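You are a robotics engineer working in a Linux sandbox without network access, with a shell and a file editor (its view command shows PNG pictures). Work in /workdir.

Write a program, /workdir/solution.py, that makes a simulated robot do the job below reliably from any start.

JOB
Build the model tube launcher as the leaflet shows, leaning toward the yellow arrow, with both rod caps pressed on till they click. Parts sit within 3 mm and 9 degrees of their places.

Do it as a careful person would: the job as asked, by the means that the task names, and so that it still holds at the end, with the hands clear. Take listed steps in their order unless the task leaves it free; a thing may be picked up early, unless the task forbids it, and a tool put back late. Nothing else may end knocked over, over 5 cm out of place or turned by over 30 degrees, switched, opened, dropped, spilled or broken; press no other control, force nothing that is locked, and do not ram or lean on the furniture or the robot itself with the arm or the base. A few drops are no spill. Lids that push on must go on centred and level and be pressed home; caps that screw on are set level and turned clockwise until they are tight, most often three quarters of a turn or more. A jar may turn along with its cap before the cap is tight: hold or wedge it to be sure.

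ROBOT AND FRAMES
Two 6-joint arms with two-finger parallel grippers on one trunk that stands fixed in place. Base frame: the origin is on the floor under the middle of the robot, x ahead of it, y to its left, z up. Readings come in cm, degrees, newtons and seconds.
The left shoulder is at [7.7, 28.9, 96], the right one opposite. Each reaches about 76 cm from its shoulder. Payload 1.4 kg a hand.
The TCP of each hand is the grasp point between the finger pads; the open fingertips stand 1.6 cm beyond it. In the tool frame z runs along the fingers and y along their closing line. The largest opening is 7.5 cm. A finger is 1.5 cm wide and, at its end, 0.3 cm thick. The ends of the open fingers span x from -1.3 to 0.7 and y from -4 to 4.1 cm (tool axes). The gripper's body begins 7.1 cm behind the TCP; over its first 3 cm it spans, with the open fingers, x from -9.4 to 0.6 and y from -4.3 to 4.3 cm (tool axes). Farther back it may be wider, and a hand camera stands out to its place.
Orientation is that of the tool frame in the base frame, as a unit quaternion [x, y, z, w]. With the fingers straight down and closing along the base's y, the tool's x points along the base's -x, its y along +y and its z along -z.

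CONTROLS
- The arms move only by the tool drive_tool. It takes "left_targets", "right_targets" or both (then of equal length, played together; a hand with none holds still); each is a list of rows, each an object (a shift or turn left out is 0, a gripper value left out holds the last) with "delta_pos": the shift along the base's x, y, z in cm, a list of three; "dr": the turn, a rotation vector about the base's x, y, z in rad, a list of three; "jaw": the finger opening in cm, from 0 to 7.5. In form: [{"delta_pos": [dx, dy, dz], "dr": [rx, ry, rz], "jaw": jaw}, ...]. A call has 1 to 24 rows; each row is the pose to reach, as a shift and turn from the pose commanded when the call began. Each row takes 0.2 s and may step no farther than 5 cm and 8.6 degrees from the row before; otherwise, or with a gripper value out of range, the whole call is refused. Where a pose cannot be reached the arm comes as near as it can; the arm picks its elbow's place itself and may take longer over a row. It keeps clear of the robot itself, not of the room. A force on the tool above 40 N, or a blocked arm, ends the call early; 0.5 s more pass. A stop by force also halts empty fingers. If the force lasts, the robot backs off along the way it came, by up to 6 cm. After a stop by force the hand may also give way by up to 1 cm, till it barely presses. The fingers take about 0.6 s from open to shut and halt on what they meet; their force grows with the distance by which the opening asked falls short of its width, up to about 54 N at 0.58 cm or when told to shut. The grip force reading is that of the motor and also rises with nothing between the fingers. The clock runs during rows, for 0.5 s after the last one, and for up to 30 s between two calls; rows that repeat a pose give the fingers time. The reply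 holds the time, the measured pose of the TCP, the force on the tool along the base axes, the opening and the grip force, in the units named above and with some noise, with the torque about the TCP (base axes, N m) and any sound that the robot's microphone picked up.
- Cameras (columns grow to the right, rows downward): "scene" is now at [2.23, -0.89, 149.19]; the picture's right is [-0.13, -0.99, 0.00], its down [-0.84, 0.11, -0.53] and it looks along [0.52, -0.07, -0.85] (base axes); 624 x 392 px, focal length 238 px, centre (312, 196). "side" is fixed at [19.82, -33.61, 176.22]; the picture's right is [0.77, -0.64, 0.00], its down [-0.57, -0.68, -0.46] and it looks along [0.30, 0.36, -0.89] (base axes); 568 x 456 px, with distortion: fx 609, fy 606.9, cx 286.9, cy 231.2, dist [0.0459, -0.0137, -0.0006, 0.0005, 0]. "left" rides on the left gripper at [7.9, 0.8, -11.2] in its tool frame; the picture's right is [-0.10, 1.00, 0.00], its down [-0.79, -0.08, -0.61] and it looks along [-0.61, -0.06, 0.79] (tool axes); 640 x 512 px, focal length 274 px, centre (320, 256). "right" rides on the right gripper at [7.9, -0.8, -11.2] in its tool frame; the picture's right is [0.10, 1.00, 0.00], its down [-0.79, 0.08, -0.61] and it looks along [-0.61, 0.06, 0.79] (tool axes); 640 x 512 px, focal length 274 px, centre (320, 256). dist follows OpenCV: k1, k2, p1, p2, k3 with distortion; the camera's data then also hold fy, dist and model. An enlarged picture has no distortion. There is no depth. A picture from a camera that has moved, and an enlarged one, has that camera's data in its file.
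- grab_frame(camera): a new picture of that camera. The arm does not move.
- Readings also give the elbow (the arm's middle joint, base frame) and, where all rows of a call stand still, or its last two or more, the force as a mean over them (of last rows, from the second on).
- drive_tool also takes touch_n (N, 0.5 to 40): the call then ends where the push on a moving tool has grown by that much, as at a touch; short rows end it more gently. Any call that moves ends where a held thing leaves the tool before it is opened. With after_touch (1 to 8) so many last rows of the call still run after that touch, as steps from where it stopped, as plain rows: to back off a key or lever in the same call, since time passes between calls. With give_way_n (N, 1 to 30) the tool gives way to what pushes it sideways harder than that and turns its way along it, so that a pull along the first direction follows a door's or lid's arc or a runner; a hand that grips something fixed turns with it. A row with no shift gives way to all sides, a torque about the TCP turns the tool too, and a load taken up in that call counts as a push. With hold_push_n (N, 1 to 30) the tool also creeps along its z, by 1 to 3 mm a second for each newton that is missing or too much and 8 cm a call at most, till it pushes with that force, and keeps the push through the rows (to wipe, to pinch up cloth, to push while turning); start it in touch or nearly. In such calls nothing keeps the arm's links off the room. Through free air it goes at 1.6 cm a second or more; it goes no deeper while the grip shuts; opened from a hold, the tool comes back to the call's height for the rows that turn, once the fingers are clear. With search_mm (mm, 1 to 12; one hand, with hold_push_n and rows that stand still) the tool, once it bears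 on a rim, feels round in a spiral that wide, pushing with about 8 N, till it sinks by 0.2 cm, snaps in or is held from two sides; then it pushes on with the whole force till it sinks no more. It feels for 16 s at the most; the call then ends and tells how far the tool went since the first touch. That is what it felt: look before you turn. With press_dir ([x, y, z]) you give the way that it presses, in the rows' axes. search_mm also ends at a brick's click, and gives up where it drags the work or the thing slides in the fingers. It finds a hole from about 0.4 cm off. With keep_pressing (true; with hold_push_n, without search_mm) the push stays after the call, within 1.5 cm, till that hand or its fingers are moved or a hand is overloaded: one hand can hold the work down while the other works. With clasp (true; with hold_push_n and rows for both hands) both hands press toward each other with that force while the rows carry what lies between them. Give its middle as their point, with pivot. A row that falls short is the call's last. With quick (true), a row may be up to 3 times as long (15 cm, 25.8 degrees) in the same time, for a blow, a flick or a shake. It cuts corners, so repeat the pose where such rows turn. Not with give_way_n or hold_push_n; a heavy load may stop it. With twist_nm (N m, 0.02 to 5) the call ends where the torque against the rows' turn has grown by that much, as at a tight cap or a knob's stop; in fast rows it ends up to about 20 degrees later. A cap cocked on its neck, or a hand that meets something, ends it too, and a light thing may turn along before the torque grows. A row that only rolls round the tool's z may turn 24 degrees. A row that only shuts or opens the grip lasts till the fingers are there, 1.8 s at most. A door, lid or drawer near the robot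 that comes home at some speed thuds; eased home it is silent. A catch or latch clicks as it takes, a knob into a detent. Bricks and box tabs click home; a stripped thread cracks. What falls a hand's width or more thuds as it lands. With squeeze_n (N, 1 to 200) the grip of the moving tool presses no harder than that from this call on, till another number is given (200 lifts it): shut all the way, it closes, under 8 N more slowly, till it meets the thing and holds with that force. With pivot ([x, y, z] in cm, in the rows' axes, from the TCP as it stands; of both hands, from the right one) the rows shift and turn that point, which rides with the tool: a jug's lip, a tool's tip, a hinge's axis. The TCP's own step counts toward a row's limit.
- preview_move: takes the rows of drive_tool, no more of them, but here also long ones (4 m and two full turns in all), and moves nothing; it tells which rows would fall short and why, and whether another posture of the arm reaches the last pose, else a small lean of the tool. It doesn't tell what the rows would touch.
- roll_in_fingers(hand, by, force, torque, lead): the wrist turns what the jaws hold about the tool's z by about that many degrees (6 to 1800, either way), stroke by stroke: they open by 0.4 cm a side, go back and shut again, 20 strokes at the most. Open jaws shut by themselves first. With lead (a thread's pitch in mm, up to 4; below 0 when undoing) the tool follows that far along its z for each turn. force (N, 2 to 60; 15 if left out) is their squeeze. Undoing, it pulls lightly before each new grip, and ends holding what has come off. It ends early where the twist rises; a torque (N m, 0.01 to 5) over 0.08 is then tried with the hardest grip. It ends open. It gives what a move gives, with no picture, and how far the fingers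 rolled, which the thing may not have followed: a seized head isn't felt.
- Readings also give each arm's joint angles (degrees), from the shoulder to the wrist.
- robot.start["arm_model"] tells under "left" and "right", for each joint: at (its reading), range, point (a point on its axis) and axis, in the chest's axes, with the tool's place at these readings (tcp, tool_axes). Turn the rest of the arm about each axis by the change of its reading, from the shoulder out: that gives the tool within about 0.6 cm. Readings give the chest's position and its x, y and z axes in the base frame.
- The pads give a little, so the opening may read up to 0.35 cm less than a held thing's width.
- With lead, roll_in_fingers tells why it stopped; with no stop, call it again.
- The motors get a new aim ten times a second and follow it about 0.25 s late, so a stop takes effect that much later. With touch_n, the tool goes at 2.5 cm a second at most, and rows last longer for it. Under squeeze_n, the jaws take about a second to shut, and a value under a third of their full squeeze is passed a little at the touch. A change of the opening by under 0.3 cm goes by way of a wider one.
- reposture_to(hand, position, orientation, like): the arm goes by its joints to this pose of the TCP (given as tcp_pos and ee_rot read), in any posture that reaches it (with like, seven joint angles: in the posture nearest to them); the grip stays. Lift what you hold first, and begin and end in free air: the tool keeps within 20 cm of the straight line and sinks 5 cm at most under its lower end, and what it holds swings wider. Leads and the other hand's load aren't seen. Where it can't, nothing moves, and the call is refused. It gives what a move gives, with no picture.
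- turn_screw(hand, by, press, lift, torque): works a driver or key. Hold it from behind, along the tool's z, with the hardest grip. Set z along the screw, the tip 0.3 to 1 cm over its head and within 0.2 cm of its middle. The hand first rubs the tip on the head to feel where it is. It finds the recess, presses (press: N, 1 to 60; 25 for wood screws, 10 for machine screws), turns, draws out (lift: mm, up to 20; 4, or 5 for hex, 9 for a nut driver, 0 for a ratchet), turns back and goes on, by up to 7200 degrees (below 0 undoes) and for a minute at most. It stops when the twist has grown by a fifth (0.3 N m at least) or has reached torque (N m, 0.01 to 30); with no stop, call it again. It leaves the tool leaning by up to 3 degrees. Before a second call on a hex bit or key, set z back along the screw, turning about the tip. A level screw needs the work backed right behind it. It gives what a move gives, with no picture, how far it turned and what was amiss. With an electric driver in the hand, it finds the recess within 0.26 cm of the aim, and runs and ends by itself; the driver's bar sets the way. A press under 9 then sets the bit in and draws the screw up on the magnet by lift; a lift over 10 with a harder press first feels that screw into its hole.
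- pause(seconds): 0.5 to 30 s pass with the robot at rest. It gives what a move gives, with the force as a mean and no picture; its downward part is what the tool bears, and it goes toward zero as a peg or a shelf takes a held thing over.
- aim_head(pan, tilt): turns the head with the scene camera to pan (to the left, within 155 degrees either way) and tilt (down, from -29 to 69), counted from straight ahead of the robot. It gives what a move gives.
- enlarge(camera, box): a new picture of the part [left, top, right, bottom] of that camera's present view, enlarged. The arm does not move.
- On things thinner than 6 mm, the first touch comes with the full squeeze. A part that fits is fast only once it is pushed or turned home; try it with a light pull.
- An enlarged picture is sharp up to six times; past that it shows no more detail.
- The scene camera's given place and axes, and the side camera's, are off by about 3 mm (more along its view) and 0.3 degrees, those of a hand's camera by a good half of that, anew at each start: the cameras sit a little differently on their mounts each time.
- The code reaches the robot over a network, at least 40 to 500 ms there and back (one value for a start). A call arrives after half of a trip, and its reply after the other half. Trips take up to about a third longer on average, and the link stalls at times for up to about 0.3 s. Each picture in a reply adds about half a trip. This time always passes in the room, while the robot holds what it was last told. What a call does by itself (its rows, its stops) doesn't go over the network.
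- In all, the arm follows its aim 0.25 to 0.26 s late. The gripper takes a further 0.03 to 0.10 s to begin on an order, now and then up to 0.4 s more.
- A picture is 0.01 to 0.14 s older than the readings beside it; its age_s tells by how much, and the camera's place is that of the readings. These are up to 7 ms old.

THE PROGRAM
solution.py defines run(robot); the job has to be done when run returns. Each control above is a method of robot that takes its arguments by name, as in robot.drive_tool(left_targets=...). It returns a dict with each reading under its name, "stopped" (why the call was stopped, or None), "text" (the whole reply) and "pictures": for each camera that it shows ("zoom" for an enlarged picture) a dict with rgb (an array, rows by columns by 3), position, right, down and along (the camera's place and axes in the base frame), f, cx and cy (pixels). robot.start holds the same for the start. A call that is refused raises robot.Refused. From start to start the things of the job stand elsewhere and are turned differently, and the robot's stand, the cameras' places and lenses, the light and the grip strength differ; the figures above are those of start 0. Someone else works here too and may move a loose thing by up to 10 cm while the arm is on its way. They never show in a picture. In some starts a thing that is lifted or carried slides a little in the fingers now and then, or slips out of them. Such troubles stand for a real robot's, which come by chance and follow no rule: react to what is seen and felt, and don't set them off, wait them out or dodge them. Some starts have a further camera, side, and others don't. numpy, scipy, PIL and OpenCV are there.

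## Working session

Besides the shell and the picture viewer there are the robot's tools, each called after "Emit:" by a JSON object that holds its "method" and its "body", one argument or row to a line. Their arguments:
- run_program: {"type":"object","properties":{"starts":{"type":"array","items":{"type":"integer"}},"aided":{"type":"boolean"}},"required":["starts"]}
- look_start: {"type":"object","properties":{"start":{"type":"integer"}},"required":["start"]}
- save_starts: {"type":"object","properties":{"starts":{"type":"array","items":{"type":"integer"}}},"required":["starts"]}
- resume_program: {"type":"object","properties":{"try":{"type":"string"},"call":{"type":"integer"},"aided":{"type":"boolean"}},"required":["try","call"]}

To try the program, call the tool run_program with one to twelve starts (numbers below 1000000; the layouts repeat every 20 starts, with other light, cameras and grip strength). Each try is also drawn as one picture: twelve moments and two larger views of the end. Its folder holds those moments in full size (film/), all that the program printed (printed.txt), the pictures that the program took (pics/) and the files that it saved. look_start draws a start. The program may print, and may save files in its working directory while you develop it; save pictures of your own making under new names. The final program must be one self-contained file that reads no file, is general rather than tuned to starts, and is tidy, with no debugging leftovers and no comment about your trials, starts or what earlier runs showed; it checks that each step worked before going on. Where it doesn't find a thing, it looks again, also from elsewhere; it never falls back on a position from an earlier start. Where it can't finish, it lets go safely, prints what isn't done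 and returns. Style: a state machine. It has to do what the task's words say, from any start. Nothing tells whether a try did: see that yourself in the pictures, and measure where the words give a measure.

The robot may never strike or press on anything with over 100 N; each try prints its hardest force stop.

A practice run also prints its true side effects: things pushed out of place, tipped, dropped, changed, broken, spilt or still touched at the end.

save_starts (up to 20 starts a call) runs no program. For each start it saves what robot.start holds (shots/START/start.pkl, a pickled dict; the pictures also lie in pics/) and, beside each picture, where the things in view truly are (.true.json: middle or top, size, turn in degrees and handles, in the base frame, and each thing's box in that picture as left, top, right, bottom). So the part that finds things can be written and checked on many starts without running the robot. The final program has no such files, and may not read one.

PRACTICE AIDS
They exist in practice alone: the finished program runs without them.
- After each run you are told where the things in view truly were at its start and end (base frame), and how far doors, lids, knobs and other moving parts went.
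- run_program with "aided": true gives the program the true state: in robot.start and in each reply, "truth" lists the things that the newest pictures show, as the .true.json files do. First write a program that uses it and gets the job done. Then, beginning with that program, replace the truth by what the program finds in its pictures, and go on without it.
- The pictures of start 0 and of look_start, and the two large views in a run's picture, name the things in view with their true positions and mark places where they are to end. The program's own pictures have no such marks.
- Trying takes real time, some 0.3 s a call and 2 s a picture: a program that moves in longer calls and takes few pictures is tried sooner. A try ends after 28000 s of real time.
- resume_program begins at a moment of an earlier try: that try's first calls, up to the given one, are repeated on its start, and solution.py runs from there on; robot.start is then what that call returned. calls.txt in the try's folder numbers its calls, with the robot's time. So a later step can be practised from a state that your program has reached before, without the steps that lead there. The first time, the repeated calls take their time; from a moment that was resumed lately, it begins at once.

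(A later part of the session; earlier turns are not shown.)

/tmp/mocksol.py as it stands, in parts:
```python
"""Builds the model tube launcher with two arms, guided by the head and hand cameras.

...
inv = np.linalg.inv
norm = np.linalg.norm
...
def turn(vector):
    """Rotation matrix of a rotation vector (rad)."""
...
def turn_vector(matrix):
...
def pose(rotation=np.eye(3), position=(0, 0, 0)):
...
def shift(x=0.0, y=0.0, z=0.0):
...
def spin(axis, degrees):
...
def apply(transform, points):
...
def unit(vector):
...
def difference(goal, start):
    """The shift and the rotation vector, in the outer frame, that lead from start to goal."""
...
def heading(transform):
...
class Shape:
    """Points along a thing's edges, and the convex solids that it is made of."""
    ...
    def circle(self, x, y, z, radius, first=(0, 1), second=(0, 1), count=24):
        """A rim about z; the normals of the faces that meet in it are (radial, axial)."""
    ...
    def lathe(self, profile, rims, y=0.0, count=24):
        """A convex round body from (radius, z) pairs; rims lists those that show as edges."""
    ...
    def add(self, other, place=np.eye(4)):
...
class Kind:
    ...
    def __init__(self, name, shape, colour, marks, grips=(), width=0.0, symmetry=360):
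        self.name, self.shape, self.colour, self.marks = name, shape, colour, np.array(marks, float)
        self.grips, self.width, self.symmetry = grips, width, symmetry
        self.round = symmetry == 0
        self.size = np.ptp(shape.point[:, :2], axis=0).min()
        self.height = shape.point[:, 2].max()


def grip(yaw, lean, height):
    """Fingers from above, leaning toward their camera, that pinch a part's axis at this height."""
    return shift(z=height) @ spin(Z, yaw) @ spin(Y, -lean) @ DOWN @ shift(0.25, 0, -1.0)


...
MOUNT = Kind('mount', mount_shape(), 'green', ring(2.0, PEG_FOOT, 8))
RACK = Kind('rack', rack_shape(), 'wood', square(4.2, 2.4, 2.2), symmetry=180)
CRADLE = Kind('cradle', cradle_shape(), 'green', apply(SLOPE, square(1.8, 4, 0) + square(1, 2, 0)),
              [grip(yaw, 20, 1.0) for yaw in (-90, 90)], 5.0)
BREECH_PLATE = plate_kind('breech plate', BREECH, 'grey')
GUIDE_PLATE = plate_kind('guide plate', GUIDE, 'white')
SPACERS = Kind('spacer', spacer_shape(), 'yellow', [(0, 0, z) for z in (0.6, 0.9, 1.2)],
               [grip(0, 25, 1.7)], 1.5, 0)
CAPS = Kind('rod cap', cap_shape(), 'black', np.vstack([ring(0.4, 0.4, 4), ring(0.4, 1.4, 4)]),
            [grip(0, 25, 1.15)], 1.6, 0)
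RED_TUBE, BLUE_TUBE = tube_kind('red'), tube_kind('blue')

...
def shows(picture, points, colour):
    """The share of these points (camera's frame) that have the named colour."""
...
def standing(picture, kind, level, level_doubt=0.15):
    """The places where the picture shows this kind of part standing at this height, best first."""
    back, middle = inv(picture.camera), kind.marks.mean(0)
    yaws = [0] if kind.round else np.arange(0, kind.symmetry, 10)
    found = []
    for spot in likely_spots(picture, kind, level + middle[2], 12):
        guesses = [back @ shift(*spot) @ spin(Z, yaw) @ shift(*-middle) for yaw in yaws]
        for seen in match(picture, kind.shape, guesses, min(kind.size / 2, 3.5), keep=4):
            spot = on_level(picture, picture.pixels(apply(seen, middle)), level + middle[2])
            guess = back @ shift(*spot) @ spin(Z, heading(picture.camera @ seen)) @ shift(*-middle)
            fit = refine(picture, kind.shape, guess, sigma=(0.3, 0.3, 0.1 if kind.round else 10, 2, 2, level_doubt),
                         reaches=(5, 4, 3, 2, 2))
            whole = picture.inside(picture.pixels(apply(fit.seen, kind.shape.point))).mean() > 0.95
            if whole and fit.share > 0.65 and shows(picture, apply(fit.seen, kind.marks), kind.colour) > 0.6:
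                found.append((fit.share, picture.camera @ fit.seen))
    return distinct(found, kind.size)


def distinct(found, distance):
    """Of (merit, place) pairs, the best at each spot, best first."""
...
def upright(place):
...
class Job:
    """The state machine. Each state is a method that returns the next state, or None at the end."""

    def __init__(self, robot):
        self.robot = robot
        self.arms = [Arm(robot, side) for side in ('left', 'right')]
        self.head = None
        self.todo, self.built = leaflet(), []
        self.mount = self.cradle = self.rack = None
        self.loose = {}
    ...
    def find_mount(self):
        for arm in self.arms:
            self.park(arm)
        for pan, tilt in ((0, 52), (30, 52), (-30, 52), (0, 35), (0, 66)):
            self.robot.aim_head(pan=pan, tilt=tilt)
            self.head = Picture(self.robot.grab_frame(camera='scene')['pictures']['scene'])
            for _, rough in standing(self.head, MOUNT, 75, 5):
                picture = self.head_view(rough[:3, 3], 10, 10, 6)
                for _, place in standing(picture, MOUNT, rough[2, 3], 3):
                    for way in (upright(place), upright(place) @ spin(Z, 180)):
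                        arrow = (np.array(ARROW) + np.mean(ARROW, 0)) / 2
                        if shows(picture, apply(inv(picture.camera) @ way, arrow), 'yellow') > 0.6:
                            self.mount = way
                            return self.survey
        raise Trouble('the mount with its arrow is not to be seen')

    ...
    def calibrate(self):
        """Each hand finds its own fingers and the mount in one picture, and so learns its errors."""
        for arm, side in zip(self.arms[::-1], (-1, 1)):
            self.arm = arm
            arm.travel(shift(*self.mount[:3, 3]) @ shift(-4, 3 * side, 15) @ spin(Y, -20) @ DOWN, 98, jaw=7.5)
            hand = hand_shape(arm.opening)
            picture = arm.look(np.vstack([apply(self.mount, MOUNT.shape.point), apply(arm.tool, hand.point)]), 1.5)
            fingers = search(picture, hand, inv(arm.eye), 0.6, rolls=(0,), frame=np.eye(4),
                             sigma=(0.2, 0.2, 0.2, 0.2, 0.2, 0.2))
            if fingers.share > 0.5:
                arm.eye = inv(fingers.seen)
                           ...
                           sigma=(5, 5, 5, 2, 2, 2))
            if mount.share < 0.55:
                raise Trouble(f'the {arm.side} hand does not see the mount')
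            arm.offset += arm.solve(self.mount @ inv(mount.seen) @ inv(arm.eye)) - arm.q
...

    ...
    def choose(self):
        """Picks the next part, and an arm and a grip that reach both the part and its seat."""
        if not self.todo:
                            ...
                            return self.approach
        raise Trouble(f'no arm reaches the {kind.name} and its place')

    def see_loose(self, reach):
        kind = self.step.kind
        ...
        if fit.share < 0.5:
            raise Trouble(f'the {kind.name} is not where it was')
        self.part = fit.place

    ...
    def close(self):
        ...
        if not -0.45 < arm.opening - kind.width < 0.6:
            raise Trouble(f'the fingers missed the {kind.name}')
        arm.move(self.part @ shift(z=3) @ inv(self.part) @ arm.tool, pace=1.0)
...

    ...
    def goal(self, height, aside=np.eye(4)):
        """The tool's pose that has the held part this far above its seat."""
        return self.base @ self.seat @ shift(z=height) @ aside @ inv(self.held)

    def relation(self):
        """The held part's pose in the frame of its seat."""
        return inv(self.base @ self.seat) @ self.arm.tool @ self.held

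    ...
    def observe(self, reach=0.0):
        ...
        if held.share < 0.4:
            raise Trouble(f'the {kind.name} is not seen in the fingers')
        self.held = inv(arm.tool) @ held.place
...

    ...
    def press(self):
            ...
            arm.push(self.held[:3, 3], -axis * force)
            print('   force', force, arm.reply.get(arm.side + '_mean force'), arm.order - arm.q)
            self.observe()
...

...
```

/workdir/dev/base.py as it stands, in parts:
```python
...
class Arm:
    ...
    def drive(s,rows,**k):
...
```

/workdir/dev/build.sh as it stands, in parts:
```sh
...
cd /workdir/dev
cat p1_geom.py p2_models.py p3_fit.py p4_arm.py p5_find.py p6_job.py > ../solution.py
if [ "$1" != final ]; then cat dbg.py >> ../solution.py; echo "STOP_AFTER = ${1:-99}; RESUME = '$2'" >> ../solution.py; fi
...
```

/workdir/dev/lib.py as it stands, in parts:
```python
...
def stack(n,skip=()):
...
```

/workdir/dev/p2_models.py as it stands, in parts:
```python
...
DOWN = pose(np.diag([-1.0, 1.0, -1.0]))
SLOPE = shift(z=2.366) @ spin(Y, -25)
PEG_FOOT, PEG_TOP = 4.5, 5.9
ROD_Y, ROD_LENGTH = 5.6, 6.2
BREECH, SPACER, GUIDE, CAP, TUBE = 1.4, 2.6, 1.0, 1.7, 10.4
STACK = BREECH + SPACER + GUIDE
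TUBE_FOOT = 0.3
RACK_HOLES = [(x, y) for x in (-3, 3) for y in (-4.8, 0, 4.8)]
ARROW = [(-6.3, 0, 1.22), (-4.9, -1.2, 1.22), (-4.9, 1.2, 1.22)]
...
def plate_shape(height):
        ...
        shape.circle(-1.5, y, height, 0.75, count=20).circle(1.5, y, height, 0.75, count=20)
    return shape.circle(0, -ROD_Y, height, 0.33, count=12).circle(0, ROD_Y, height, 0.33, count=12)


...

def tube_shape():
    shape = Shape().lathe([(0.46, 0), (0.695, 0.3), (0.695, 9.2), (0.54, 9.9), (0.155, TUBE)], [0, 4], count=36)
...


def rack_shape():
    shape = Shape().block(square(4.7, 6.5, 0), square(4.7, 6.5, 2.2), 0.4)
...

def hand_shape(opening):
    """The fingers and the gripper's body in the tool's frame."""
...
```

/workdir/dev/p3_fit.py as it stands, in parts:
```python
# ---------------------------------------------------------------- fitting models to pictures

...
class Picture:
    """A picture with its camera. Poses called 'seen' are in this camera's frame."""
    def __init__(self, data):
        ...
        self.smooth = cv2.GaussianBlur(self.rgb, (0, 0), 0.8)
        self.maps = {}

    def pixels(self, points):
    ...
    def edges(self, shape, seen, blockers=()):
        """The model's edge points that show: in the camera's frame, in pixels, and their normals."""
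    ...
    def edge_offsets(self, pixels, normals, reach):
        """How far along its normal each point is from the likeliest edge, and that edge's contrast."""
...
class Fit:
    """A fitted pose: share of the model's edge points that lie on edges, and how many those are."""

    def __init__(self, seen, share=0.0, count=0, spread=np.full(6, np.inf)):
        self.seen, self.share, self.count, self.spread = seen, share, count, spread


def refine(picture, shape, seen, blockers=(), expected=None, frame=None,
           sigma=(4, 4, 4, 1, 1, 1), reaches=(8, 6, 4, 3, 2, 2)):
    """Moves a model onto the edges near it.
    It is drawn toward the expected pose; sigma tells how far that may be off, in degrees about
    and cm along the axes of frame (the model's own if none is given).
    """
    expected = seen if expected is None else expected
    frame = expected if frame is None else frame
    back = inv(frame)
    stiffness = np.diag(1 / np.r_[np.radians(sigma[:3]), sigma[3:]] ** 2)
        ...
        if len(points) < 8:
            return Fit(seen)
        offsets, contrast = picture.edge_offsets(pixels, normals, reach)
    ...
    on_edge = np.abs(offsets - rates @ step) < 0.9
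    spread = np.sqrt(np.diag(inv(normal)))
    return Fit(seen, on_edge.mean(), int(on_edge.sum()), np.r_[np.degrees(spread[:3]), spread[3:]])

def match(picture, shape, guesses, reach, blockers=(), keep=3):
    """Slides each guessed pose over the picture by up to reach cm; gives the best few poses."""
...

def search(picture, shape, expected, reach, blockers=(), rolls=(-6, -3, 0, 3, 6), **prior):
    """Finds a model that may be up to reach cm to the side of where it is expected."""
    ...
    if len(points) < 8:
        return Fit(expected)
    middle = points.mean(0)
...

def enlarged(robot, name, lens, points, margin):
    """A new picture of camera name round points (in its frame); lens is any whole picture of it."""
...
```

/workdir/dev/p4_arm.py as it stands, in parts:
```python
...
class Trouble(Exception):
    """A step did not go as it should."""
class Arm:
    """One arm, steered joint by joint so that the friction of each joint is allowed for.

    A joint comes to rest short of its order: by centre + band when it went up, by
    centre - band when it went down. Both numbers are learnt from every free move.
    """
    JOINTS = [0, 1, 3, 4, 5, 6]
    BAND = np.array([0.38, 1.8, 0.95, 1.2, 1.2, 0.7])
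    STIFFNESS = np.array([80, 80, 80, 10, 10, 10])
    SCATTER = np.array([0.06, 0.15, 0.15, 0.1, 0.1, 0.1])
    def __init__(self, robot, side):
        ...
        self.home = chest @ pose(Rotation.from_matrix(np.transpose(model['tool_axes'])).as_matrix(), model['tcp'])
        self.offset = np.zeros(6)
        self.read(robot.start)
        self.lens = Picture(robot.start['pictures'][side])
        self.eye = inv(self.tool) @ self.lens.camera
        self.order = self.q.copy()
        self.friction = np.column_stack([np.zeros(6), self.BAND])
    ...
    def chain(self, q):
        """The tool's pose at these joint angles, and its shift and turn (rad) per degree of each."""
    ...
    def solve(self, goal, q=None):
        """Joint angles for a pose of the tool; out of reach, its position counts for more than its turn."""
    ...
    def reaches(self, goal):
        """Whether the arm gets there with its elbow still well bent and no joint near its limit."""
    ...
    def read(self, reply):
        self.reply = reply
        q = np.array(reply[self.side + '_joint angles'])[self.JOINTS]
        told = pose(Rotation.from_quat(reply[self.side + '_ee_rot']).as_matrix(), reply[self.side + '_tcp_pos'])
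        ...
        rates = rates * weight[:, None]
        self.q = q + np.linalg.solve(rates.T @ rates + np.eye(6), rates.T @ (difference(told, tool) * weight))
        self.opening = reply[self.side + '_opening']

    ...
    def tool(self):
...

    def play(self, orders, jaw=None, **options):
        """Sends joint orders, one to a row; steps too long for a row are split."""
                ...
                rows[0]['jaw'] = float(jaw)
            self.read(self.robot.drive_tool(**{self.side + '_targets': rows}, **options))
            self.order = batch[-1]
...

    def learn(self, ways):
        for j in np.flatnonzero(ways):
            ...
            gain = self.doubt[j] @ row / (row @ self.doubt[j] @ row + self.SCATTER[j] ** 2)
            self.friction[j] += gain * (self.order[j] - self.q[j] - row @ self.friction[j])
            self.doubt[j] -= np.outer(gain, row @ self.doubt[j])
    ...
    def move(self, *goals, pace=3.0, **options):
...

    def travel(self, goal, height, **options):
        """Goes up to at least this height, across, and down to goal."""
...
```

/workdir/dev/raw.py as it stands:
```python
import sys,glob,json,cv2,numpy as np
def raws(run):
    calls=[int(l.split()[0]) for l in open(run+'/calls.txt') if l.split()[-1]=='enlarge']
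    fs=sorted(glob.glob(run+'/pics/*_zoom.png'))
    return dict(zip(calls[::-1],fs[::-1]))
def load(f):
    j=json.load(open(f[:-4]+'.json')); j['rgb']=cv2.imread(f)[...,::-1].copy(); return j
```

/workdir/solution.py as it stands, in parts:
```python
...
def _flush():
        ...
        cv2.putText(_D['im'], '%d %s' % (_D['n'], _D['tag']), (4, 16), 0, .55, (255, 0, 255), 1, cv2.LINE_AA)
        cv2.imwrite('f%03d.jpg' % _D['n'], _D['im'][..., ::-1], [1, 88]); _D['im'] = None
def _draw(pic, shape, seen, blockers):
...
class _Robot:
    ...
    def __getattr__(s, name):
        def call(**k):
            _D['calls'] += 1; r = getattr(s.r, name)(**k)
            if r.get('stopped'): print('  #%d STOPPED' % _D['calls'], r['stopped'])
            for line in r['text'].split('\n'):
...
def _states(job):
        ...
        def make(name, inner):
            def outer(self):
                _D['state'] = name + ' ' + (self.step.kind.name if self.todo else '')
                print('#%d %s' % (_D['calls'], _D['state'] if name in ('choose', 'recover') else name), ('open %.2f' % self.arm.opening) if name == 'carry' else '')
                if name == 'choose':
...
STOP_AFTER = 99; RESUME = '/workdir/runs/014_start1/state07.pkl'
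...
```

```bash
cd /workdir/dev; cat > play.py <<'E'
from lib import *
class Rb: pass
def data(run,state):
    F=pickle.load(open(run+'/fits.pkl','rb')); S=pickle.load(open(state,'rb')); rb=Rb(); rb.start=S['start']; A={s:Arm(rb,s) for s in('left','right')}
    LG=pickle.load(open(run+'/log.pkl','rb')); out=[]; prev=None
    calls=sorted({f['call'] for f in F})
    for c in calls:
        fs=[f for f in F if f['call']==c]; st=fs[0]['state'].split()[0]
        f=fs[-1] if st in('carry','aim','enter') else fs[0]; arm=A[f['side']]; tool,J=arm.chain(f['q']+f['offset'])
        pt=(tool@f['eye']@fs[0]['seen'])[:3,3]
        cur=dict(c=c,st=st,side=f['side'],B=tool@f['eye']@f['seen'],J=J,pt=pt,tool=tool,e=f['order']-f['q'],q=f['q'],built=f['built'])
        if prev and prev['built']==cur['built'] and (prev['st'],st) in(('carry','aim'),('aim','aim'),('approach','approach')):
            d=apply(cur['B']@inv(prev['B']),pt)-pt; M=J[:3]+np.cross(J[3:].T,pt-tool[:3,3]).T
            out.append(dict(c=c,side=f['side'],d=d,M=M,e0=prev['e'],e1=cur['e'],dq=cur['q']-prev['q'],st=st,rot=np.degrees(difference(cur['B'],prev['B'])[3:])))
        prev=cur
    return out
if __name__=='__main__':
  D=data('../runs/014_start1','../runs/014_start1/state01.pkl')+data('../runs/015_start1','../runs/014_start1/state01.pkl')
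  for side in('left','right'):
    d=[x for x in D if x['side']==side]
    for x in d:
        if side=='right' and x['st']=='aim': print(x['c'],'d',x['d']*10,'e0',x['e0'],'e1',x['e1'],'dq',x['dq'])
    for name,fn in(('sign',lambda e:np.clip(e/Arm.BAND*2,-1,1)),('lin',lambda e:e/Arm.BAND)):
        A=np.vstack([-x['M']*(fn(x['e1'])-fn(x['e0'])) for x in d]); b=np.concatenate([x['d'] for x in d])
        a=np.linalg.solve(A.T@A+.02*np.eye(6),A.T@b); print(side,name,len(d),a,'rms',(b.reshape(-1,3)**2).mean(0)**.5*10,((b-A@a).reshape(-1,3)**2).mean(0)**.5*10)
E
python3 play.py | cut -c1-190
```

```text
left sign 11 [-0.13 -0.09 -0.02 -0.02 -0.14  0.16] rms [0.88 0.78 1.07] [0.53 0.42 0.75]
left lin 11 [-0.15 -0.09 -0.04 -0.03 -0.17  0.08] rms [0.88 0.78 1.07] [0.61 0.47 0.76]
91 d [ 1.44 -1.86 -1.23] e0 [ 0.15 -0.07 -0.24 -0.42  0.54  0.14] e1 [-0.28  1.55  0.96 -1.26  1.29 -0.51] dq [-0.44  1.55  1.74 -5.02  0.1  -0.45]
95 d [-0.85  2.    0.77] e0 [-0.28  1.55  0.96 -1.26  1.29 -0.51] e1 [ 0.05 -0.22 -0.01 -1.36  1.09  0.08] dq [-0.25  0.71  0.74 -1.57  0.47 -0.09]
97 d [-0.64  0.88  0.19] e0 [ 0.05 -0.22 -0.01 -1.36  1.09  0.08] e1 [ 0.05 -0.16 -0.08 -1.4  -1.04  0.74] dq [ 0.08 -0.03 -0.01 -0.23 -0.1   0.19]
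126 d [ 1.19 -1.63 -1.66] e0 [ 0.26 -0.24  0.18 -0.94  0.88  0.57] e1 [-0.31  1.24  1.21 -1.38  0.82 -0.63] dq [-0.77  3.52  0.31 -4.5   0.8  -0.36]
131 d [-0.32  1.66  0.38] e0 [-0.31  1.24  1.21 -1.38  0.82 -0.63] e1 [ 0.11 -0.48  0.09  1.37  0.74 -0.02] dq [-0.16  0.96  0.93 -2.09  0.61 -0.1 ]
133 d [ 0.05  0.11 -0.05] e0 [ 0.11 -0.48  0.09  1.37  0.74 -0.02] e1 [ 0.13 -0.44  0.04 -1.01 -0.73 -0.56] dq [-0.05 -0.03  0.06 -0.34 -0.69 -0.1 ]
206 d [ 1.75 -2.11 -1.12] e0 [ 0.19  0.08 -0.26 -0.19  0.54  0.41] e1 [-0.32  1.31  1.32 -1.65  0.86 -0.67] dq [-0.24  1.37  1.99 -4.77  0.25 -0.08]
208 d [0.31 0.49 0.12] e0 [-0.32  1.31  1.32 -1.65  0.86 -0.67] e1 [-0.34  1.57  0.71 -1.09  0.04 -0.67] dq [-0.49  0.68  1.47 -2.39  0.01 -0.32]
239 d [ 1.57 -2.06 -1.4 ] e0 [ 0.13 -0.14 -0.25 -0.32  0.58  0.3 ] e1 [-0.35  1.11  1.09 -1.57  1.03 -0.49] dq [-0.75  3.1   0.25 -3.52  0.08 -0.64]
244 d [-0.26  1.45  0.69] e0 [-0.35  1.11  1.09 -1.57  1.03 -0.49] e1 [-0.04 -0.4   0.08 -1.49  0.89  0.07] dq [-0.22  0.93  0.47 -1.78  0.73 -0.17]
247 d [-0.48  0.46 -0.05] e0 [-0.04 -0.4   0.08 -1.49  0.89  0.07] e1 [ 0.02 -0.41  0.07  1.1  -0.94  0.6 ] dq [ 0.01 -0.03  0.02 -0.05 -0.29  0.21]
272 d [ 0.11  0.27 -1.83] e0 [ 0.18 -0.3  -0.04 -0.16  0.77  0.43] e1 [-0.07  1.11  1.33 -1.57  0.88 -0.77] dq [  0.06   3.79   9.35 -16.17   2.79  -4.98]
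274 d [-0.95  1.59 -0.41] e0 [-0.07  1.11  1.33 -1.57  0.88 -0.77] e1 [ 0.45  1.24  1.32 -1.7   1.16 -0.81] dq [ 1.24  0.8   3.07 -5.49  3.12 -1.12]
289 d [ 0.72 -2.17 -1.03] e0 [ 0.36 -2.24 -1.21  0.78  0.15  0.47] e1 [-0.04 -0.66  0.25  1.11  1.01  1.  ] dq [-0.21  0.63  1.6  -4.52  0.78 -2.11]
296 d [-0.64  1.32 -0.14] e0 [-0.04 -0.66  0.25  1.11  1.01  1.  ] e1 [-0.1  -0.7   0.1  -1.13  0.71 -0.16] dq [ 0.16 -0.3   1.97 -2.94  1.29 -0.11]
301 d [-0.37  0.46 -0.07] e0 [-0.1  -0.7   0.1  -1.13  0.71 -0.16] e1 [-0.09 -0.7   0.02  1.29 -1.16  0.8 ] dq [ 0.23 -0.03  0.8  -1.34  0.15 -0.81]
308 d [-0.61  0.59  0.34] e0 [-0.09 -0.7   0.02  1.29 -1.16  0.8 ] e1 [ 0.37 -0.68  0.11 -1.27  1.03 -0.68] dq [ 0.51 -0.17  1.09 -1.87  0.82 -0.56]
326 d [ 0.66 -1.56 -1.14] e0 [ 0.31 -2.37 -1.17  1.2   0.16  1.13] e1 [ 0.03 -0.48  1.47 -1.62  0.07 -0.95] dq [-0.38  0.24  1.69 -3.73  1.13 -0.7 ]
343 d [ 0.85 -1.66 -0.51] e0 [ 0.36 -2.32 -0.64  0.65  0.02  0.61] e1 [-0.05 -0.42 -0.02 -1.18  1.23 -0.59] dq [-0.41  0.44  0.66 -1.33 -0.4  -0.26]
348 d [ 0.65  0.2  -0.51] e0 [-0.05 -0.42 -0.02 -1.18  1.23 -0.59] e1 [-0.05 -0.54 -0.18  1.38  0.16  0.74] dq [-0.11  0.01  1.12 -2.09  0.53 -0.73]
366 d [-0.02 -0.11 -0.04] e0 [ 0.28 -2.2  -1.32  1.15  0.12  1.05] e1 [ 0.39 -2.14 -0.07 -1.05  1.26 -0.68] dq [  0.86  -2.88   9.94 -13.9    1.6   -4.69]
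369 d [-0.24  0.47 -0.16] e0 [ 0.39 -2.14 -0.07 -1.05  1.26 -0.68] e1 [ 0.35 -2.25  1.25 -1.32  1.14 -0.44] dq [ 0.21 -0.02  0.42 -0.59  0.39 -0.5 ]
273 d [ 0.44  0.13 -2.12] e0 [ 0.13 -0.25 -0.27 -0.18  0.66  0.51] e1 [-0.02  1.28  1.18 -1.39  1.23 -0.66] dq [  0.03   3.75   8.84 -16.08   2.68  -5.23]
275 d [-1.43  2.48 -0.1 ] e0 [-0.02  1.28  1.18 -1.39  1.23 -0.66] e1 [ 0.4   1.14  1.42 -1.67  1.09 -0.87] dq [ 1.1   1.18  2.61 -5.06  3.36 -0.69]
282 d [ 1.84 -1.23  0.94] e0 [ 0.4   1.14  1.42 -1.67  1.09 -0.87] e1 [-0.06 -0.54 -0.16 -1.08 -1.13  0.53] dq [ 0.29 -0.11  0.95 -1.56  0.04 -0.29]
284 d [ 0.11 -0.87  0.75] e0 [-0.06 -0.54 -0.16 -1.08 -1.13  0.53] e1 [ 0.01 -2.12  1.2  -1.36  1.23 -0.7 ] dq [-0.06 -0.84  1.52 -2.09  0.19 -0.6 ]
right sign 32 [-0.14 -0.1  -0.02  0.02 -0.11  0.17] rms [0.89 1.28 0.87] [0.59 0.62 0.5 ]
right lin 32 [-0.18 -0.13 -0.01  0.02 -0.13  0.16] rms [0.89 1.28 0.87] [0.53 0.58 0.52]
```

```bash
cd /workdir/dev; cat > play2.py <<'E'
from play import *
from scipy.optimize import least_squares
runs=['../runs/014_start1','../runs/015_start1']
D=[]
for r in runs:
    LG=pickle.load(open(r+'/log.pkl','rb')); F=pickle.load(open(r+'/fits.pkl','rb')); calls=sorted({f['call'] for f in F})
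    for x in data(r,'../runs/014_start1/state01.pkl'):
        x['c0']=calls[calls.index(x['c'])-1]; x['LG']=[m for m in LG if m['side']==x['side']]; D.append(x)
def state(LG,c,b):
    l=None
    for m in LG:
        if m['call']>c: break
        q=m['q']; e=m['order']-q-m['fr'][:,0]
        if l is None: l=q.copy(); q0=q
        big=(abs(e)>.5*m['fr'][:,1])&(np.abs(q-q0).max()>12)
        l=np.where(big,q-b*np.sign(e),np.clip(l,q-b,q+b)); q0=q
    return l-q0
def res(p,mode):
    b,a=np.abs(p[:6]),p[6:]; out=[]
    for x in D:
        dl=0
        if 'p' in mode: dl=dl+state(x['LG'],x['c'],b)-state(x['LG'],x['c0'],b)
        if 'l' in mode: dl=dl+a*(x['e1']-x['e0'])/Arm.BAND
        out.append((x['d']+x['M']@dl)/(1+np.abs(x['dq']).max()/10))
    return np.r_[np.concatenate(out),.1*p]
print('none',(res(np.zeros(12),'p')[:-12].reshape(-1,3)**2).mean(0)**.5*10)
for mode in('p','l','pl'):
    r=least_squares(res,np.r_[[.1]*6,[0]*6],args=(mode,),diff_step=None,loss='soft_l1',f_scale=.04); print(mode,np.round(r.x,3),(r.fun[:-12].reshape(-1,3)**2).mean(0)**.5*10)
E
python3 play2.py | cut -c1-190
```

```text
none [0.65 0.88 0.61]
p [ 0.12  0.08 -0.02 -0.01  0.06 -0.    0.    0.    0.    0.    0.    0.  ] [0.42 0.4  0.35]
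l [ 0.    0.    0.    0.    0.    0.   -0.17 -0.09 -0.04 -0.   -0.13  0.08] [0.41 0.41 0.4 ]
pl [ 0.11  0.06 -0.01 -0.01  0.02  0.01 -0.04 -0.03 -0.03  0.   -0.09  0.12] [0.41 0.33 0.34]
```

```bash
cd /workdir/dev; mkdir -p old; cp p*.py dbg.py old/; python3 - <<'E'
s=open('p4_arm.py').read()
s=s.replace('''    A joint comes to rest short of its order: by centre + band when it went up, by
    centre - band when it went down. Both numbers are learnt from every free move.
''','''    A motor comes to rest short of its order: by centre + band when it went up, by
    centre - band when it went down. Both numbers are learnt from every free move.
    The joint's angle q trails the motor's by the play of its gear.
''')
s=s.replace("    STIFFNESS =","    PLAY = np.array([0.12, 0.08, 0.02, 0.02, 0.07, 0.05])\n    STIFFNESS =")
s=s.replace("        self.offset = np.zeros(6)\n","        self.offset, self.q, self.sounds = np.zeros(6), self.zero, ''\n")
s=s.replace("self.order = self.q.copy()","self.order = self.motor")
s=s.replace("        self.reply = reply\n","")
s=s.replace('''        self.q = q + np.linalg.solve(rates.T @ rates + np.eye(6), rates.T @ (difference(told, tool) * weight))
''','''        self.motor = q + np.linalg.solve(rates.T @ rates + np.eye(6), rates.T @ (difference(told, tool) * weight))
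        self.q = np.clip(self.q, self.motor - self.PLAY, self.motor + self.PLAY)
        self.sounds += str(reply.get('heard', ''))
''')
a=s.index("    def play(self"); b=s.index("    def learn(")
s=s[:a]+'''    def drive(self, rows, order, **options):
        """Runs rows that end at this joint order. After a stop the order is only roughly known."""
        reply = self.robot.drive_tool(**{self.side + '_targets': rows}, **options)
        self.read(reply)
        self.order = order
        if reply['stopped']:
            self.order = self.motor + self.friction[:, 0]
            self.doubt[:, 0, 0] += self.BAND ** 2
            raise Trouble(f'the {self.side} arm stopped: {reply["stopped"]}')

    def play(self, orders, jaw=None):
        """Sends joint orders, one to a row; steps too long for a row are split."""
        steps, last = [], self.order
        for order in orders:
            gap = difference(self.chain(order)[0], self.chain(last)[0])
            count = int(max(norm(gap[:3]) / 4.5, np.degrees(norm(gap[3:])) / 8)) + 1
            steps += list(np.linspace(last, order, count + 1)[1:])
            last = order
        for batch in np.array_split(steps, (len(steps) + 23) // 24):
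            start = self.chain(self.order)[0]
            gaps = [difference(self.chain(order)[0], start) for order in batch]
            rows = [{'delta_pos': gap[:3].tolist(), 'dr': gap[3:].tolist()} for gap in gaps]
            if jaw is not None:
                rows[0]['jaw'] = float(jaw)
            self.drive(rows, batch[-1])

    def follow(self, legs, learn=True, jaw=None):
        """Goes along legs, each a list of joint angles, leading each joint by its friction and play."""
        centre, band = self.friction.T
        orders, start, last, motor = [], self.q, self.q, self.motor
        for leg in legs:
            path = np.vstack([last, leg])
            moving = np.ptp(path, axis=0) > 0.07
            ways = np.sign(np.diff(path, axis=0)) * moving
            ways = np.vstack([0.9 * ways[0], ways])
            motors = np.where(moving, path + self.PLAY * ways, motor)
            orders += list(motors + centre + band * ways)
            turning = np.select([ways[-1] > 0, ways[-1] < 0], [path.min(0), path.max(0)], last)
            last, motor = np.where(moving, path[-1], last), motors[-1]
        self.play(orders + orders[-1:], jaw)
        self.q = np.clip(turning, self.motor - self.PLAY, self.motor + self.PLAY)
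        travel = np.abs(self.q - start).max()
        self.doubt += np.diag([0.04 + 0.02 * travel, 0.003 * travel]) ** 2
        if learn:
            self.learn(ways[-1])

'''+s[b:]
s=s.replace("(self.order[j] - self.q[j] - row","(self.order[j] - self.motor[j] - row")
a=s.index("    def travel(self")
s=s[:a]+'''    def travel(self, height, goal, *further, **options):
        """Goes up to at least this height, across, down to goal, and on to the further poses."""
        top = max(height, goal[2, 3])
        up, over = shift(z=max(top - self.tool[2, 3], 0)) @ self.tool, shift(z=top - goal[2, 3]) @ goal
        goals, last = [], self.tool
        for place in (up, over, goal, *further):
            if norm(difference(place, last)) > 0.3 or place is goal and not goals:
                goals.append(place)
                last = place
        self.move(*goals, pace=3.5, **options)

    def settle(self, goal, tolerance):
        for _ in range(3):
            self.move(goal, pace=1.0)
            if norm(difference(goal, self.tool)[:3]) < tolerance:
                return

    def push(self, point, force):
        """Stays where it is and bears on what a point of the tool touches with this force (N)."""
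        tool, rates = self.chain(self.q + self.offset)
        moves = rates[:3] + np.cross(rates[3:].T, tool[:3, :3] @ point).T
        torque = np.degrees(force @ moves) / 100
        bend = np.degrees(torque / self.STIFFNESS)
        centre, band = self.friction.T
        order = self.motor + centre + bend + np.clip(bend, -band, band)
        self.play(list(np.linspace(self.order, order, 6)[1:]) + [order] * 2)

    def set_jaw(self, opening, squeeze=200):
        """Lets the joints go slack, then opens or shuts the fingers."""
        order = self.motor + self.friction[:, 0]
        gap = difference(self.chain(order)[0], self.chain(self.order)[0])
        row = {'delta_pos': gap[:3].tolist(), 'dr': gap[3:].tolist()}
        self.drive([row, {**row, 'jaw': float(opening)}, row], order, squeeze_n=squeeze)

    def look(self, points, margin=0.8):
        """A picture by the hand's camera, enlarged round these points."""
        picture = enlarged(self.robot, self.side, self.lens, apply(inv(self.camera), points), margin)
        picture.camera = self.camera
        picture.blockers = [(hand_shape(self.opening), inv(self.eye), 0.12)]
        return picture


'''
open('p4_arm.py','w').write(s)

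s=open('p3_fit.py').read()
s=s.replace("        self.maps = {}\n","        self.blockers, self.maps = [], {}\n")
s=s.replace('''    def __init__(self, seen, share=0.0, count=0, spread=np.full(6, np.inf)):
        self.seen, self.share, self.count, self.spread = seen, share, count, spread
''','''    def __init__(self, picture, seen, share=0.0, count=0):
        self.seen, self.place, self.share, self.count = seen, picture.camera @ seen, share, count

    @property
    def merit(self):
        return self.share * self.count
''')
s=s.replace("return Fit(seen)","return Fit(picture, seen)").replace("return Fit(expected)","return Fit(picture, expected)")
s=s.replace('''    spread = np.sqrt(np.diag(inv(normal)))
    return Fit(seen, on_edge.mean(), int(on_edge.sum()), np.r_[np.degrees(spread[:3]), spread[3:]])''','''    return Fit(picture, seen, on_edge.mean(), int(on_edge.sum()))''')
s=s.replace('''def refine(picture, shape, seen, blockers=(), expected=None, frame=None,
           sigma''','''def refine(picture, shape, seen, blockers=(), expected=None, pivot=(0, 0, 0),
           sigma''')
s=s.replace('''    and cm along the axes of frame (the model's own if none is given).
''','''    and cm along the model's axes through pivot.
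''').replace("    frame = expected if frame is None else frame\n","    frame = expected @ shift(*pivot)\n")
a=s.index("def search("); b=s.index("def enlarged(")
s=s[:a]+'''def search(picture, shape, expected, reach, blockers=(), rolls=(-2.5, 0, 2.5), **prior):
    """Finds a model that may be up to reach cm to the side of where it is expected."""
    starts = [expected]
    points = picture.edges(shape, expected, blockers)[0]
    if reach and len(points) >= 8:
        middle = points.mean(0)
        guesses = [shift(*(middle * depth)) @ spin(unit(middle), roll) @ expected
                   for roll in rolls for depth in (-0.04, 0, 0.04)]
        starts += match(picture, shape, guesses, reach, blockers)
    return max((refine(picture, shape, seen, blockers, expected, **prior) for seen in starts),
               key=lambda fit: fit.merit)


def locate(picture, shape, places, reach=0.0, blockers=(), **options):
    """The best fit near any of these places. They and the blockers (shape, place, margin) are in the base frame."""
    back = inv(picture.camera)
    blockers = picture.blockers + [(other, back @ place, margin) for other, place, margin in blockers]
    return max((search(picture, shape, back @ place, reach, blockers, **options) for place in places),
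               key=lambda fit: fit.merit)


'''+s[b:]
open('p3_fit.py','w').write(s)
s=open('p2_models.py').read()
s=s.replace("shape.circle(0, -ROD_Y, height, 0.33, count=12).circle(0, ROD_Y, height, 0.33, count=12)","shape.circle(0, -ROD_Y, height, 0.35, count=12).circle(0, ROD_Y, height, 0.35, count=12)")
a=s.index("def tube_shape"); b=s.index("def rack_shape")
s=s[:a]+'''def tube_shape(width=1.4):
    profile = [(0.46, 0), (width / 2, 0.3), (width / 2, 9.2), (0.385 * width, 9.9), (0.155, TUBE)]
    return Shape().lathe(profile, [0, 4], count=36).circle(0, 0, 9.18, 0.7, (1, 0), (1, 0), 36)


'''+s[b:]
s=s.replace("PEG_FOOT, PEG_TOP =","PINCH = shift(-0.25, 0, 1.0)\nPEG_FOOT, PEG_TOP =")
open('p2_models.py','w').write(s)
s=open('p5_find.py').read()
s=s.replace("DOWN @ shift(0.25, 0, -1.0)","DOWN @ inv(PINCH)").replace("found.append((fit.share, picture.camera @ fit.seen))","found.append((fit.share, fit.place))")
open('p5_find.py','w').write(s)
E
cat > p6_job.py <<'E'
# ---------------------------------------------------------------- the job

class Step:
    """One part of the leaflet, with its seat in the cradle's frame.

    Mouths are the heights over the seat at which it meets a rod or hole, from the top down.
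    """

    def __init__(self, kind, seat, *mouths):
        self.kind, self.seat, self.mouths = kind, seat, mouths


def leaflet():
    steps = [Step(CRADLE, np.eye(4), PEG_TOP - PEG_FOOT), Step(BREECH_PLATE, SLOPE, ROD_LENGTH)]
    steps += [Step(SPACERS, SLOPE @ shift(0, y, BREECH), ROD_LENGTH - BREECH) for y in (ROD_Y, -ROD_Y)]
    steps += [Step(GUIDE_PLATE, SLOPE @ shift(z=BREECH + SPACER), ROD_LENGTH - BREECH - SPACER)]
    steps += [Step(CAPS, SLOPE @ shift(0, y, STACK), ROD_LENGTH - STACK) for y in (ROD_Y, -ROD_Y)]
    for x, row in ((1.5, (RED_TUBE, BLUE_TUBE, RED_TUBE)), (-1.5, (BLUE_TUBE, RED_TUBE, BLUE_TUBE))):
        steps += [Step(kind, SLOPE @ shift(x, y, TUBE_FOOT), STACK - TUBE_FOOT, BREECH - TUBE_FOOT)
                  for kind, y in zip(row, (3, 0, -3))]
    return steps


def assembled(steps):
    shape = Shape()
    for step in steps:
        shape.add(step.kind.shape, step.seat)
    return shape


def doubt(kind, degrees, cm):
    return degrees, degrees, 0.05 if kind.round else degrees, cm, cm, cm


class Job:
    """The state machine. Each state is a method that returns the next state, or None at the end."""
    TRIES = 8

    def __init__(self, robot):
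        self.robot = robot
        self.arms = [Arm(robot, side) for side in ('left', 'right')]
        self.arm = self.head = None
        self.todo, self.built = leaflet(), []
        self.mount = self.launcher = self.rack = None
        self.stack = Shape().add(MOUNT.shape, shift(z=-PEG_FOOT))
        self.loose = {}
        self.part = self.grip = self.seat = self.held = None
        self.gripping = self.calibrated = False
        self.troubles, self.twist, self.squarings = 0, 0.0, 0

    def run(self):
        state = self.find_mount
        while state:
            try:
                state = state()
            except (Trouble, self.robot.Refused) as trouble:
                print('Trouble:', trouble)
                self.troubles += 1
                state = self.recover if self.troubles < self.TRIES else self.give_up
                if self.troubles > self.TRIES + 2:
                    return self.report()

    # ---- helpers

    @property
    def step(self):
        return self.todo[0]

    @property
    def level(self):
        return self.mount[2, 3]

    @property
    def axis(self):
        return (self.launcher @ self.step.seat)[:3, 2]

    def goal(self, height):
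        """The tool's pose that has the held part this far above its seat."""
        return self.launcher @ self.seat @ shift(z=height) @ inv(self.held)

    def relation(self):
        """The held part's pose in the frame of its seat."""
        return inv(self.launcher @ self.seat) @ self.arm.tool @ self.held

    def miss(self):
        """How far to the side of its seat's axis the held part is, at its worst fitting point."""
        points = [(0, -ROD_Y, 0), (0, ROD_Y, 0)] if self.step.kind.symmetry == 180 else [(0, 0, 0)]
        return norm((apply(self.relation(), points) - points)[:, :2], axis=1).max()

    def holds(self):
        return self.gripping and -0.45 < self.arm.opening - self.step.kind.width < 0.6

    def clear_height(self):
        """A height that is above everything on the board."""
        return max(apply(self.launcher, self.stack.point)[:, 2].max(), self.level + TUBE_FOOT + TUBE) + 2

    def park(self, arm):
        goal = shift(25, 45 if arm.side == 'left' else -45, 102) @ DOWN
        if norm(goal[:3, 3] - arm.tool[:3, 3]) > 5:
            arm.travel(98, goal)

    def head_view(self, centre, half_x, half_y, height):
        corners = np.array(square(half_x, half_y, 0) + square(half_x, half_y, height)) + centre
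        return enlarged(self.robot, 'scene', self.head, apply(inv(self.head.camera), corners), 0)

    def look_at_seat(self, part):
        return self.arm.look(np.vstack([apply(part, self.step.kind.shape.point),
                                        apply(self.launcher, self.stack.point)]))

    def see_launcher(self, picture, reach, blockers):
        """Fits all that is built, then by itself the part that takes the next one, for parts have play."""
        host = self.built[4 if self.todo and self.step.kind in TUBES else 0] if self.built else None
        level = shift(*self.launcher[:3, 3]) @ shift(0, 0, 0) @ pose(self.mount[:3, :3])
        for places, reach in (([self.launcher], reach), ([level @ spin(Z, yaw) for yaw in (0, -5, 5)], 2.5)):
            fit = locate(picture, self.stack, places, reach, blockers, sigma=(1.5, 1.5, 2, 0.5, 0.5, 0.5))
            place = fit.place
            if len(self.built) > 1:
                rest = assembled(step for step in self.built if step is not host)
                fit = locate(picture, host.kind.shape, [place @ host.seat], 0, blockers + [(rest, place, 0.03)],
                             sigma=(0.4, 0.4, 0.4, 0.06, 0.06, 0.03), reaches=(4, 3, 2, 2))
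                place = fit.place @ inv(host.seat)
            if fit.share > 0.6:
                self.launcher = place
                return
        raise Trouble('the launcher is not seen where it should be')

    def see_held(self, picture, reach):
        """Finds the part in the fingers; it may have slid or swung between them."""
        tool, kind = self.arm.tool, self.step.kind
        shape = tube_shape(min(self.arm.opening + 0.12, kind.width)) if kind in TUBES else kind.shape
        options = dict(blockers=[(self.stack, self.launcher, 0.05)], rolls=(0,),
                       pivot=(inv(self.held) @ PINCH)[:3, 3])
        sigma = (1, 3, 0.05, 0.1, 0.1, 0.3) if kind in TUBES else doubt(kind, 3, 0.3)
        fit = locate(picture, shape, [tool @ self.held], reach, sigma=sigma, **options)
        if fit.share < 0.75:
            swung = [tool @ PINCH @ spin(Y, a) @ inv(PINCH) @ self.held for a in (0, -8, 8, -16, 16, -25, 25)]
            wide = locate(picture, shape, swung, 1.5, sigma=doubt(kind, 4, 0.6), **options)
            fit = wide if wide.merit > 1.3 * fit.merit else fit
        if fit.share < 0.45:
            raise Trouble(f'the {kind.name} is not seen in the fingers')
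        self.held = inv(tool) @ fit.place

    def observe(self, reach=0.0):
        """Measures anew how the part lies in the fingers and where the launcher stands."""
        if not self.holds():
            raise Trouble(f'the {self.step.kind.name} has slipped out of the fingers')
        picture = self.look_at_seat(self.arm.tool @ self.held)
        self.see_held(picture, reach)
        self.see_launcher(picture, max(reach, 0.5), [(self.step.kind.shape, self.arm.tool @ self.held, 0.08)])

    # ---- getting to know the table

    def find_mount(self):
        for arm in self.arms:
            self.park(arm)
        for pan, tilt in ((0, 52), (30, 52), (-30, 52), (0, 35), (0, 66)):
            self.robot.aim_head(pan=pan, tilt=tilt)
            self.head = Picture(self.robot.grab_frame(camera='scene')['pictures']['scene'])
            for _, rough in standing(self.head, MOUNT, 75, 5):
                picture = self.head_view(rough[:3, 3], 10, 10, 6)
                for _, place in standing(picture, MOUNT, rough[2, 3], 3):
                    for way in (upright(place), upright(place) @ spin(Z, 180)):
                        arrow = (np.array(ARROW) + np.mean(ARROW, 0)) / 2
                        if shows(picture, apply(inv(picture.camera) @ way, arrow), 'yellow') > 0.6:
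                            self.mount, self.launcher = way, way @ shift(z=PEG_FOOT)
                            return self.calibrate
        raise Trouble('the mount with its arrow is not to be seen')

    def calibrate(self):
        """Each hand finds its own fingers and the mount in one picture, and so learns its errors."""
        for arm, side in zip(self.arms, (1, -1)):
            self.arm = arm
            spot = self.mount[:3, 3] + (-4 - self.troubles, 3 * side, 15)
            arm.travel(98, shift(*spot) @ spin(Y, -20) @ DOWN, jaw=7.5)
            hand = hand_shape(arm.opening)
            picture = arm.look(np.vstack([apply(self.mount, MOUNT.shape.point), apply(arm.tool, hand.point)]), 1.5)
            fingers = search(picture, hand, inv(arm.eye), 0.6, rolls=(0,), pivot=arm.eye[:3, 3], sigma=[0.2] * 6)
            mount = locate(picture, MOUNT.shape, [self.mount], 4, rolls=(-6, -3, 0, 3, 6), sigma=(5, 5, 5, 2, 2, 2))
            if mount.share < 0.55:
                raise Trouble(f'the {arm.side} hand does not see the mount')
            if fingers.share > 0.5:
                arm.eye = inv(fingers.seen)
            arm.offset += arm.solve(self.mount @ inv(mount.seen) @ inv(arm.eye)) - arm.q
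            self.park(arm)
        self.calibrated = True
        return self.survey

    def survey(self):
        for arm in self.arms:
            self.park(arm)
        pictures = [self.head_view(self.mount[:3, 3] + (1.5, y, 0), 20, 22, 6) for y in (21, -21)]
        for kind in {step.kind for step in self.todo} - set(TUBES) | {RACK}:
            found = [item for picture in pictures for item in standing(picture, kind, self.level, 0.3)]
            self.loose[kind] = [upright(place) for _, place in distinct(found, kind.size)]
        self.rack = self.loose[RACK][0] if self.loose[RACK] else self.rack
        for kind in TUBES:
            places = [] if self.rack is None else [self.rack @ shift(x, y, 0.3) for x, y in RACK_HOLES]
            self.loose[kind] = [shift(*place[:3, 3]) for place in places if any(
                shows(picture, apply(inv(picture.camera) @ place, kind.marks), kind.colour) > 0.7
                for picture in pictures)]
        return self.choose

    # ---- fetching a part

    def choose(self):
        """Picks the next part, and an arm and a grip that reach both the part and its seat."""
        if not self.todo:
            return self.review
        kind = self.step.kind
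        if not self.loose[kind]:
            raise Trouble(f'no {kind.name} is to be seen')
        self.part = min(self.loose[kind], key=lambda place: place[0, 3] - 0.02 * place[1, 3])
        self.loose[kind] = [place for place in self.loose[kind] if place is not self.part]
        arms = self.arms if self.part[1, 3] > self.mount[1, 3] else self.arms[::-1]
        for arm in arms:
            for lean in (0, 5, 10, 15):
                for hold in kind.grips:
                    for yaw in range(0, 360, kind.symmetry or 90):
                        seat = self.step.seat @ spin(Z, yaw)
                        edge = shift(*self.part[:3, 3]) @ shift(x=-kind.width / 2)
                        leaning = inv(self.part) @ edge @ spin(Y, -lean) @ inv(edge) @ self.part @ hold
                        goals = [place @ shift(z=z) @ way for z in (0, 7)
                                 for place, way in ((self.part, leaning), (self.launcher @ seat, hold))]
                        if all(arm.reaches(goal) for goal in goals):
                            if arm is not self.arm:
                                self.park(self.arm)
                            self.arm, self.grip, self.seat, self.held = arm, leaning, seat, inv(hold)
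                            return self.approach
        raise Trouble(f'no arm reaches the {kind.name} and its place')

    def see_loose(self, reach):
        kind = self.step.kind
        picture = self.arm.look(apply(self.part, kind.shape.point), 1.0 + reach)
        blockers = [(RACK.shape, self.rack, 0.1)] if kind in TUBES else []
        fit = locate(picture, kind.shape, [self.part], reach, blockers, sigma=doubt(kind, 1.0, 0.7))
        if fit.share < 0.6:
            raise Trouble(f'the {kind.name} is not where it was')
        self.part = fit.place

    def approach(self):
        arm, kind = self.arm, self.step.kind
        above = min(kind.height, 3.5 if kind is CRADLE else 99) - self.grip[2, 3] + 3.7
        arm.travel(self.clear_height() + 2.5, shift(z=above) @ self.part @ self.grip, jaw=min(kind.width + 2.0, 7.5))
        self.see_loose(1.5)
        arm.move(shift(z=1.0) @ self.part @ self.grip, pace=1.5)
        self.see_loose(0.5)
        arm.settle(self.part @ self.grip, 0.2)
        return self.close

    def close(self):
        arm, kind = self.arm, self.step.kind
        self.gripping, arm.sounds = True, ''
        arm.set_jaw(0, kind.squeeze)
        if not self.holds():
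            raise Trouble(f'the fingers missed the {kind.name}')
        arm.move(self.part @ shift(z=3) @ inv(self.part) @ arm.tool, pace=1.0)
        return self.carry

    def carry(self):
        arm, step = self.arm, self.step
        points = apply(self.held, step.kind.shape.point)
        hang = max(-(points @ tool[2, :3]).min() for tool in (arm.tool, self.goal(0)))
        above = [8, 2.5] if step.kind in TUBES else [2.5]
        arm.travel(self.clear_height() + hang, *(self.goal(step.mouths[0] + gap) for gap in above))
        self.observe(1.2)
        return self.insert

    # ---- fitting it

    def next_height(self, height, aimed):
        """Where to go from this height: to just over the next mouth, through it once well aimed, or to the seat."""
        for mouth in self.step.mouths:
            if height > mouth + 0.65 or (height > mouth + 0.05 and not aimed):
                return max(mouth + 0.3, height - 2.5)
            if height > mouth - 0.3:
                return mouth - 0.5
        return max(height - 2.0, 0.1 if self.step.kind is CAPS else -0.1)

    def insert(self):
        """Brings the part down to its seat, look by look; where it catches, it is drawn back and aimed anew."""
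        arm, step = self.arm, self.step
        catches = misses = 0
        for _ in range(30):
            height = self.relation()[2, 3]
            if height < (0.35 if step.kind is CAPS else 0.15):
                return self.press if step.kind is CAPS else self.release
            aimed = self.miss() < 0.17 + 0.03 * misses
            misses = 0 if aimed or height > step.mouths[0] + 0.65 else misses + 1
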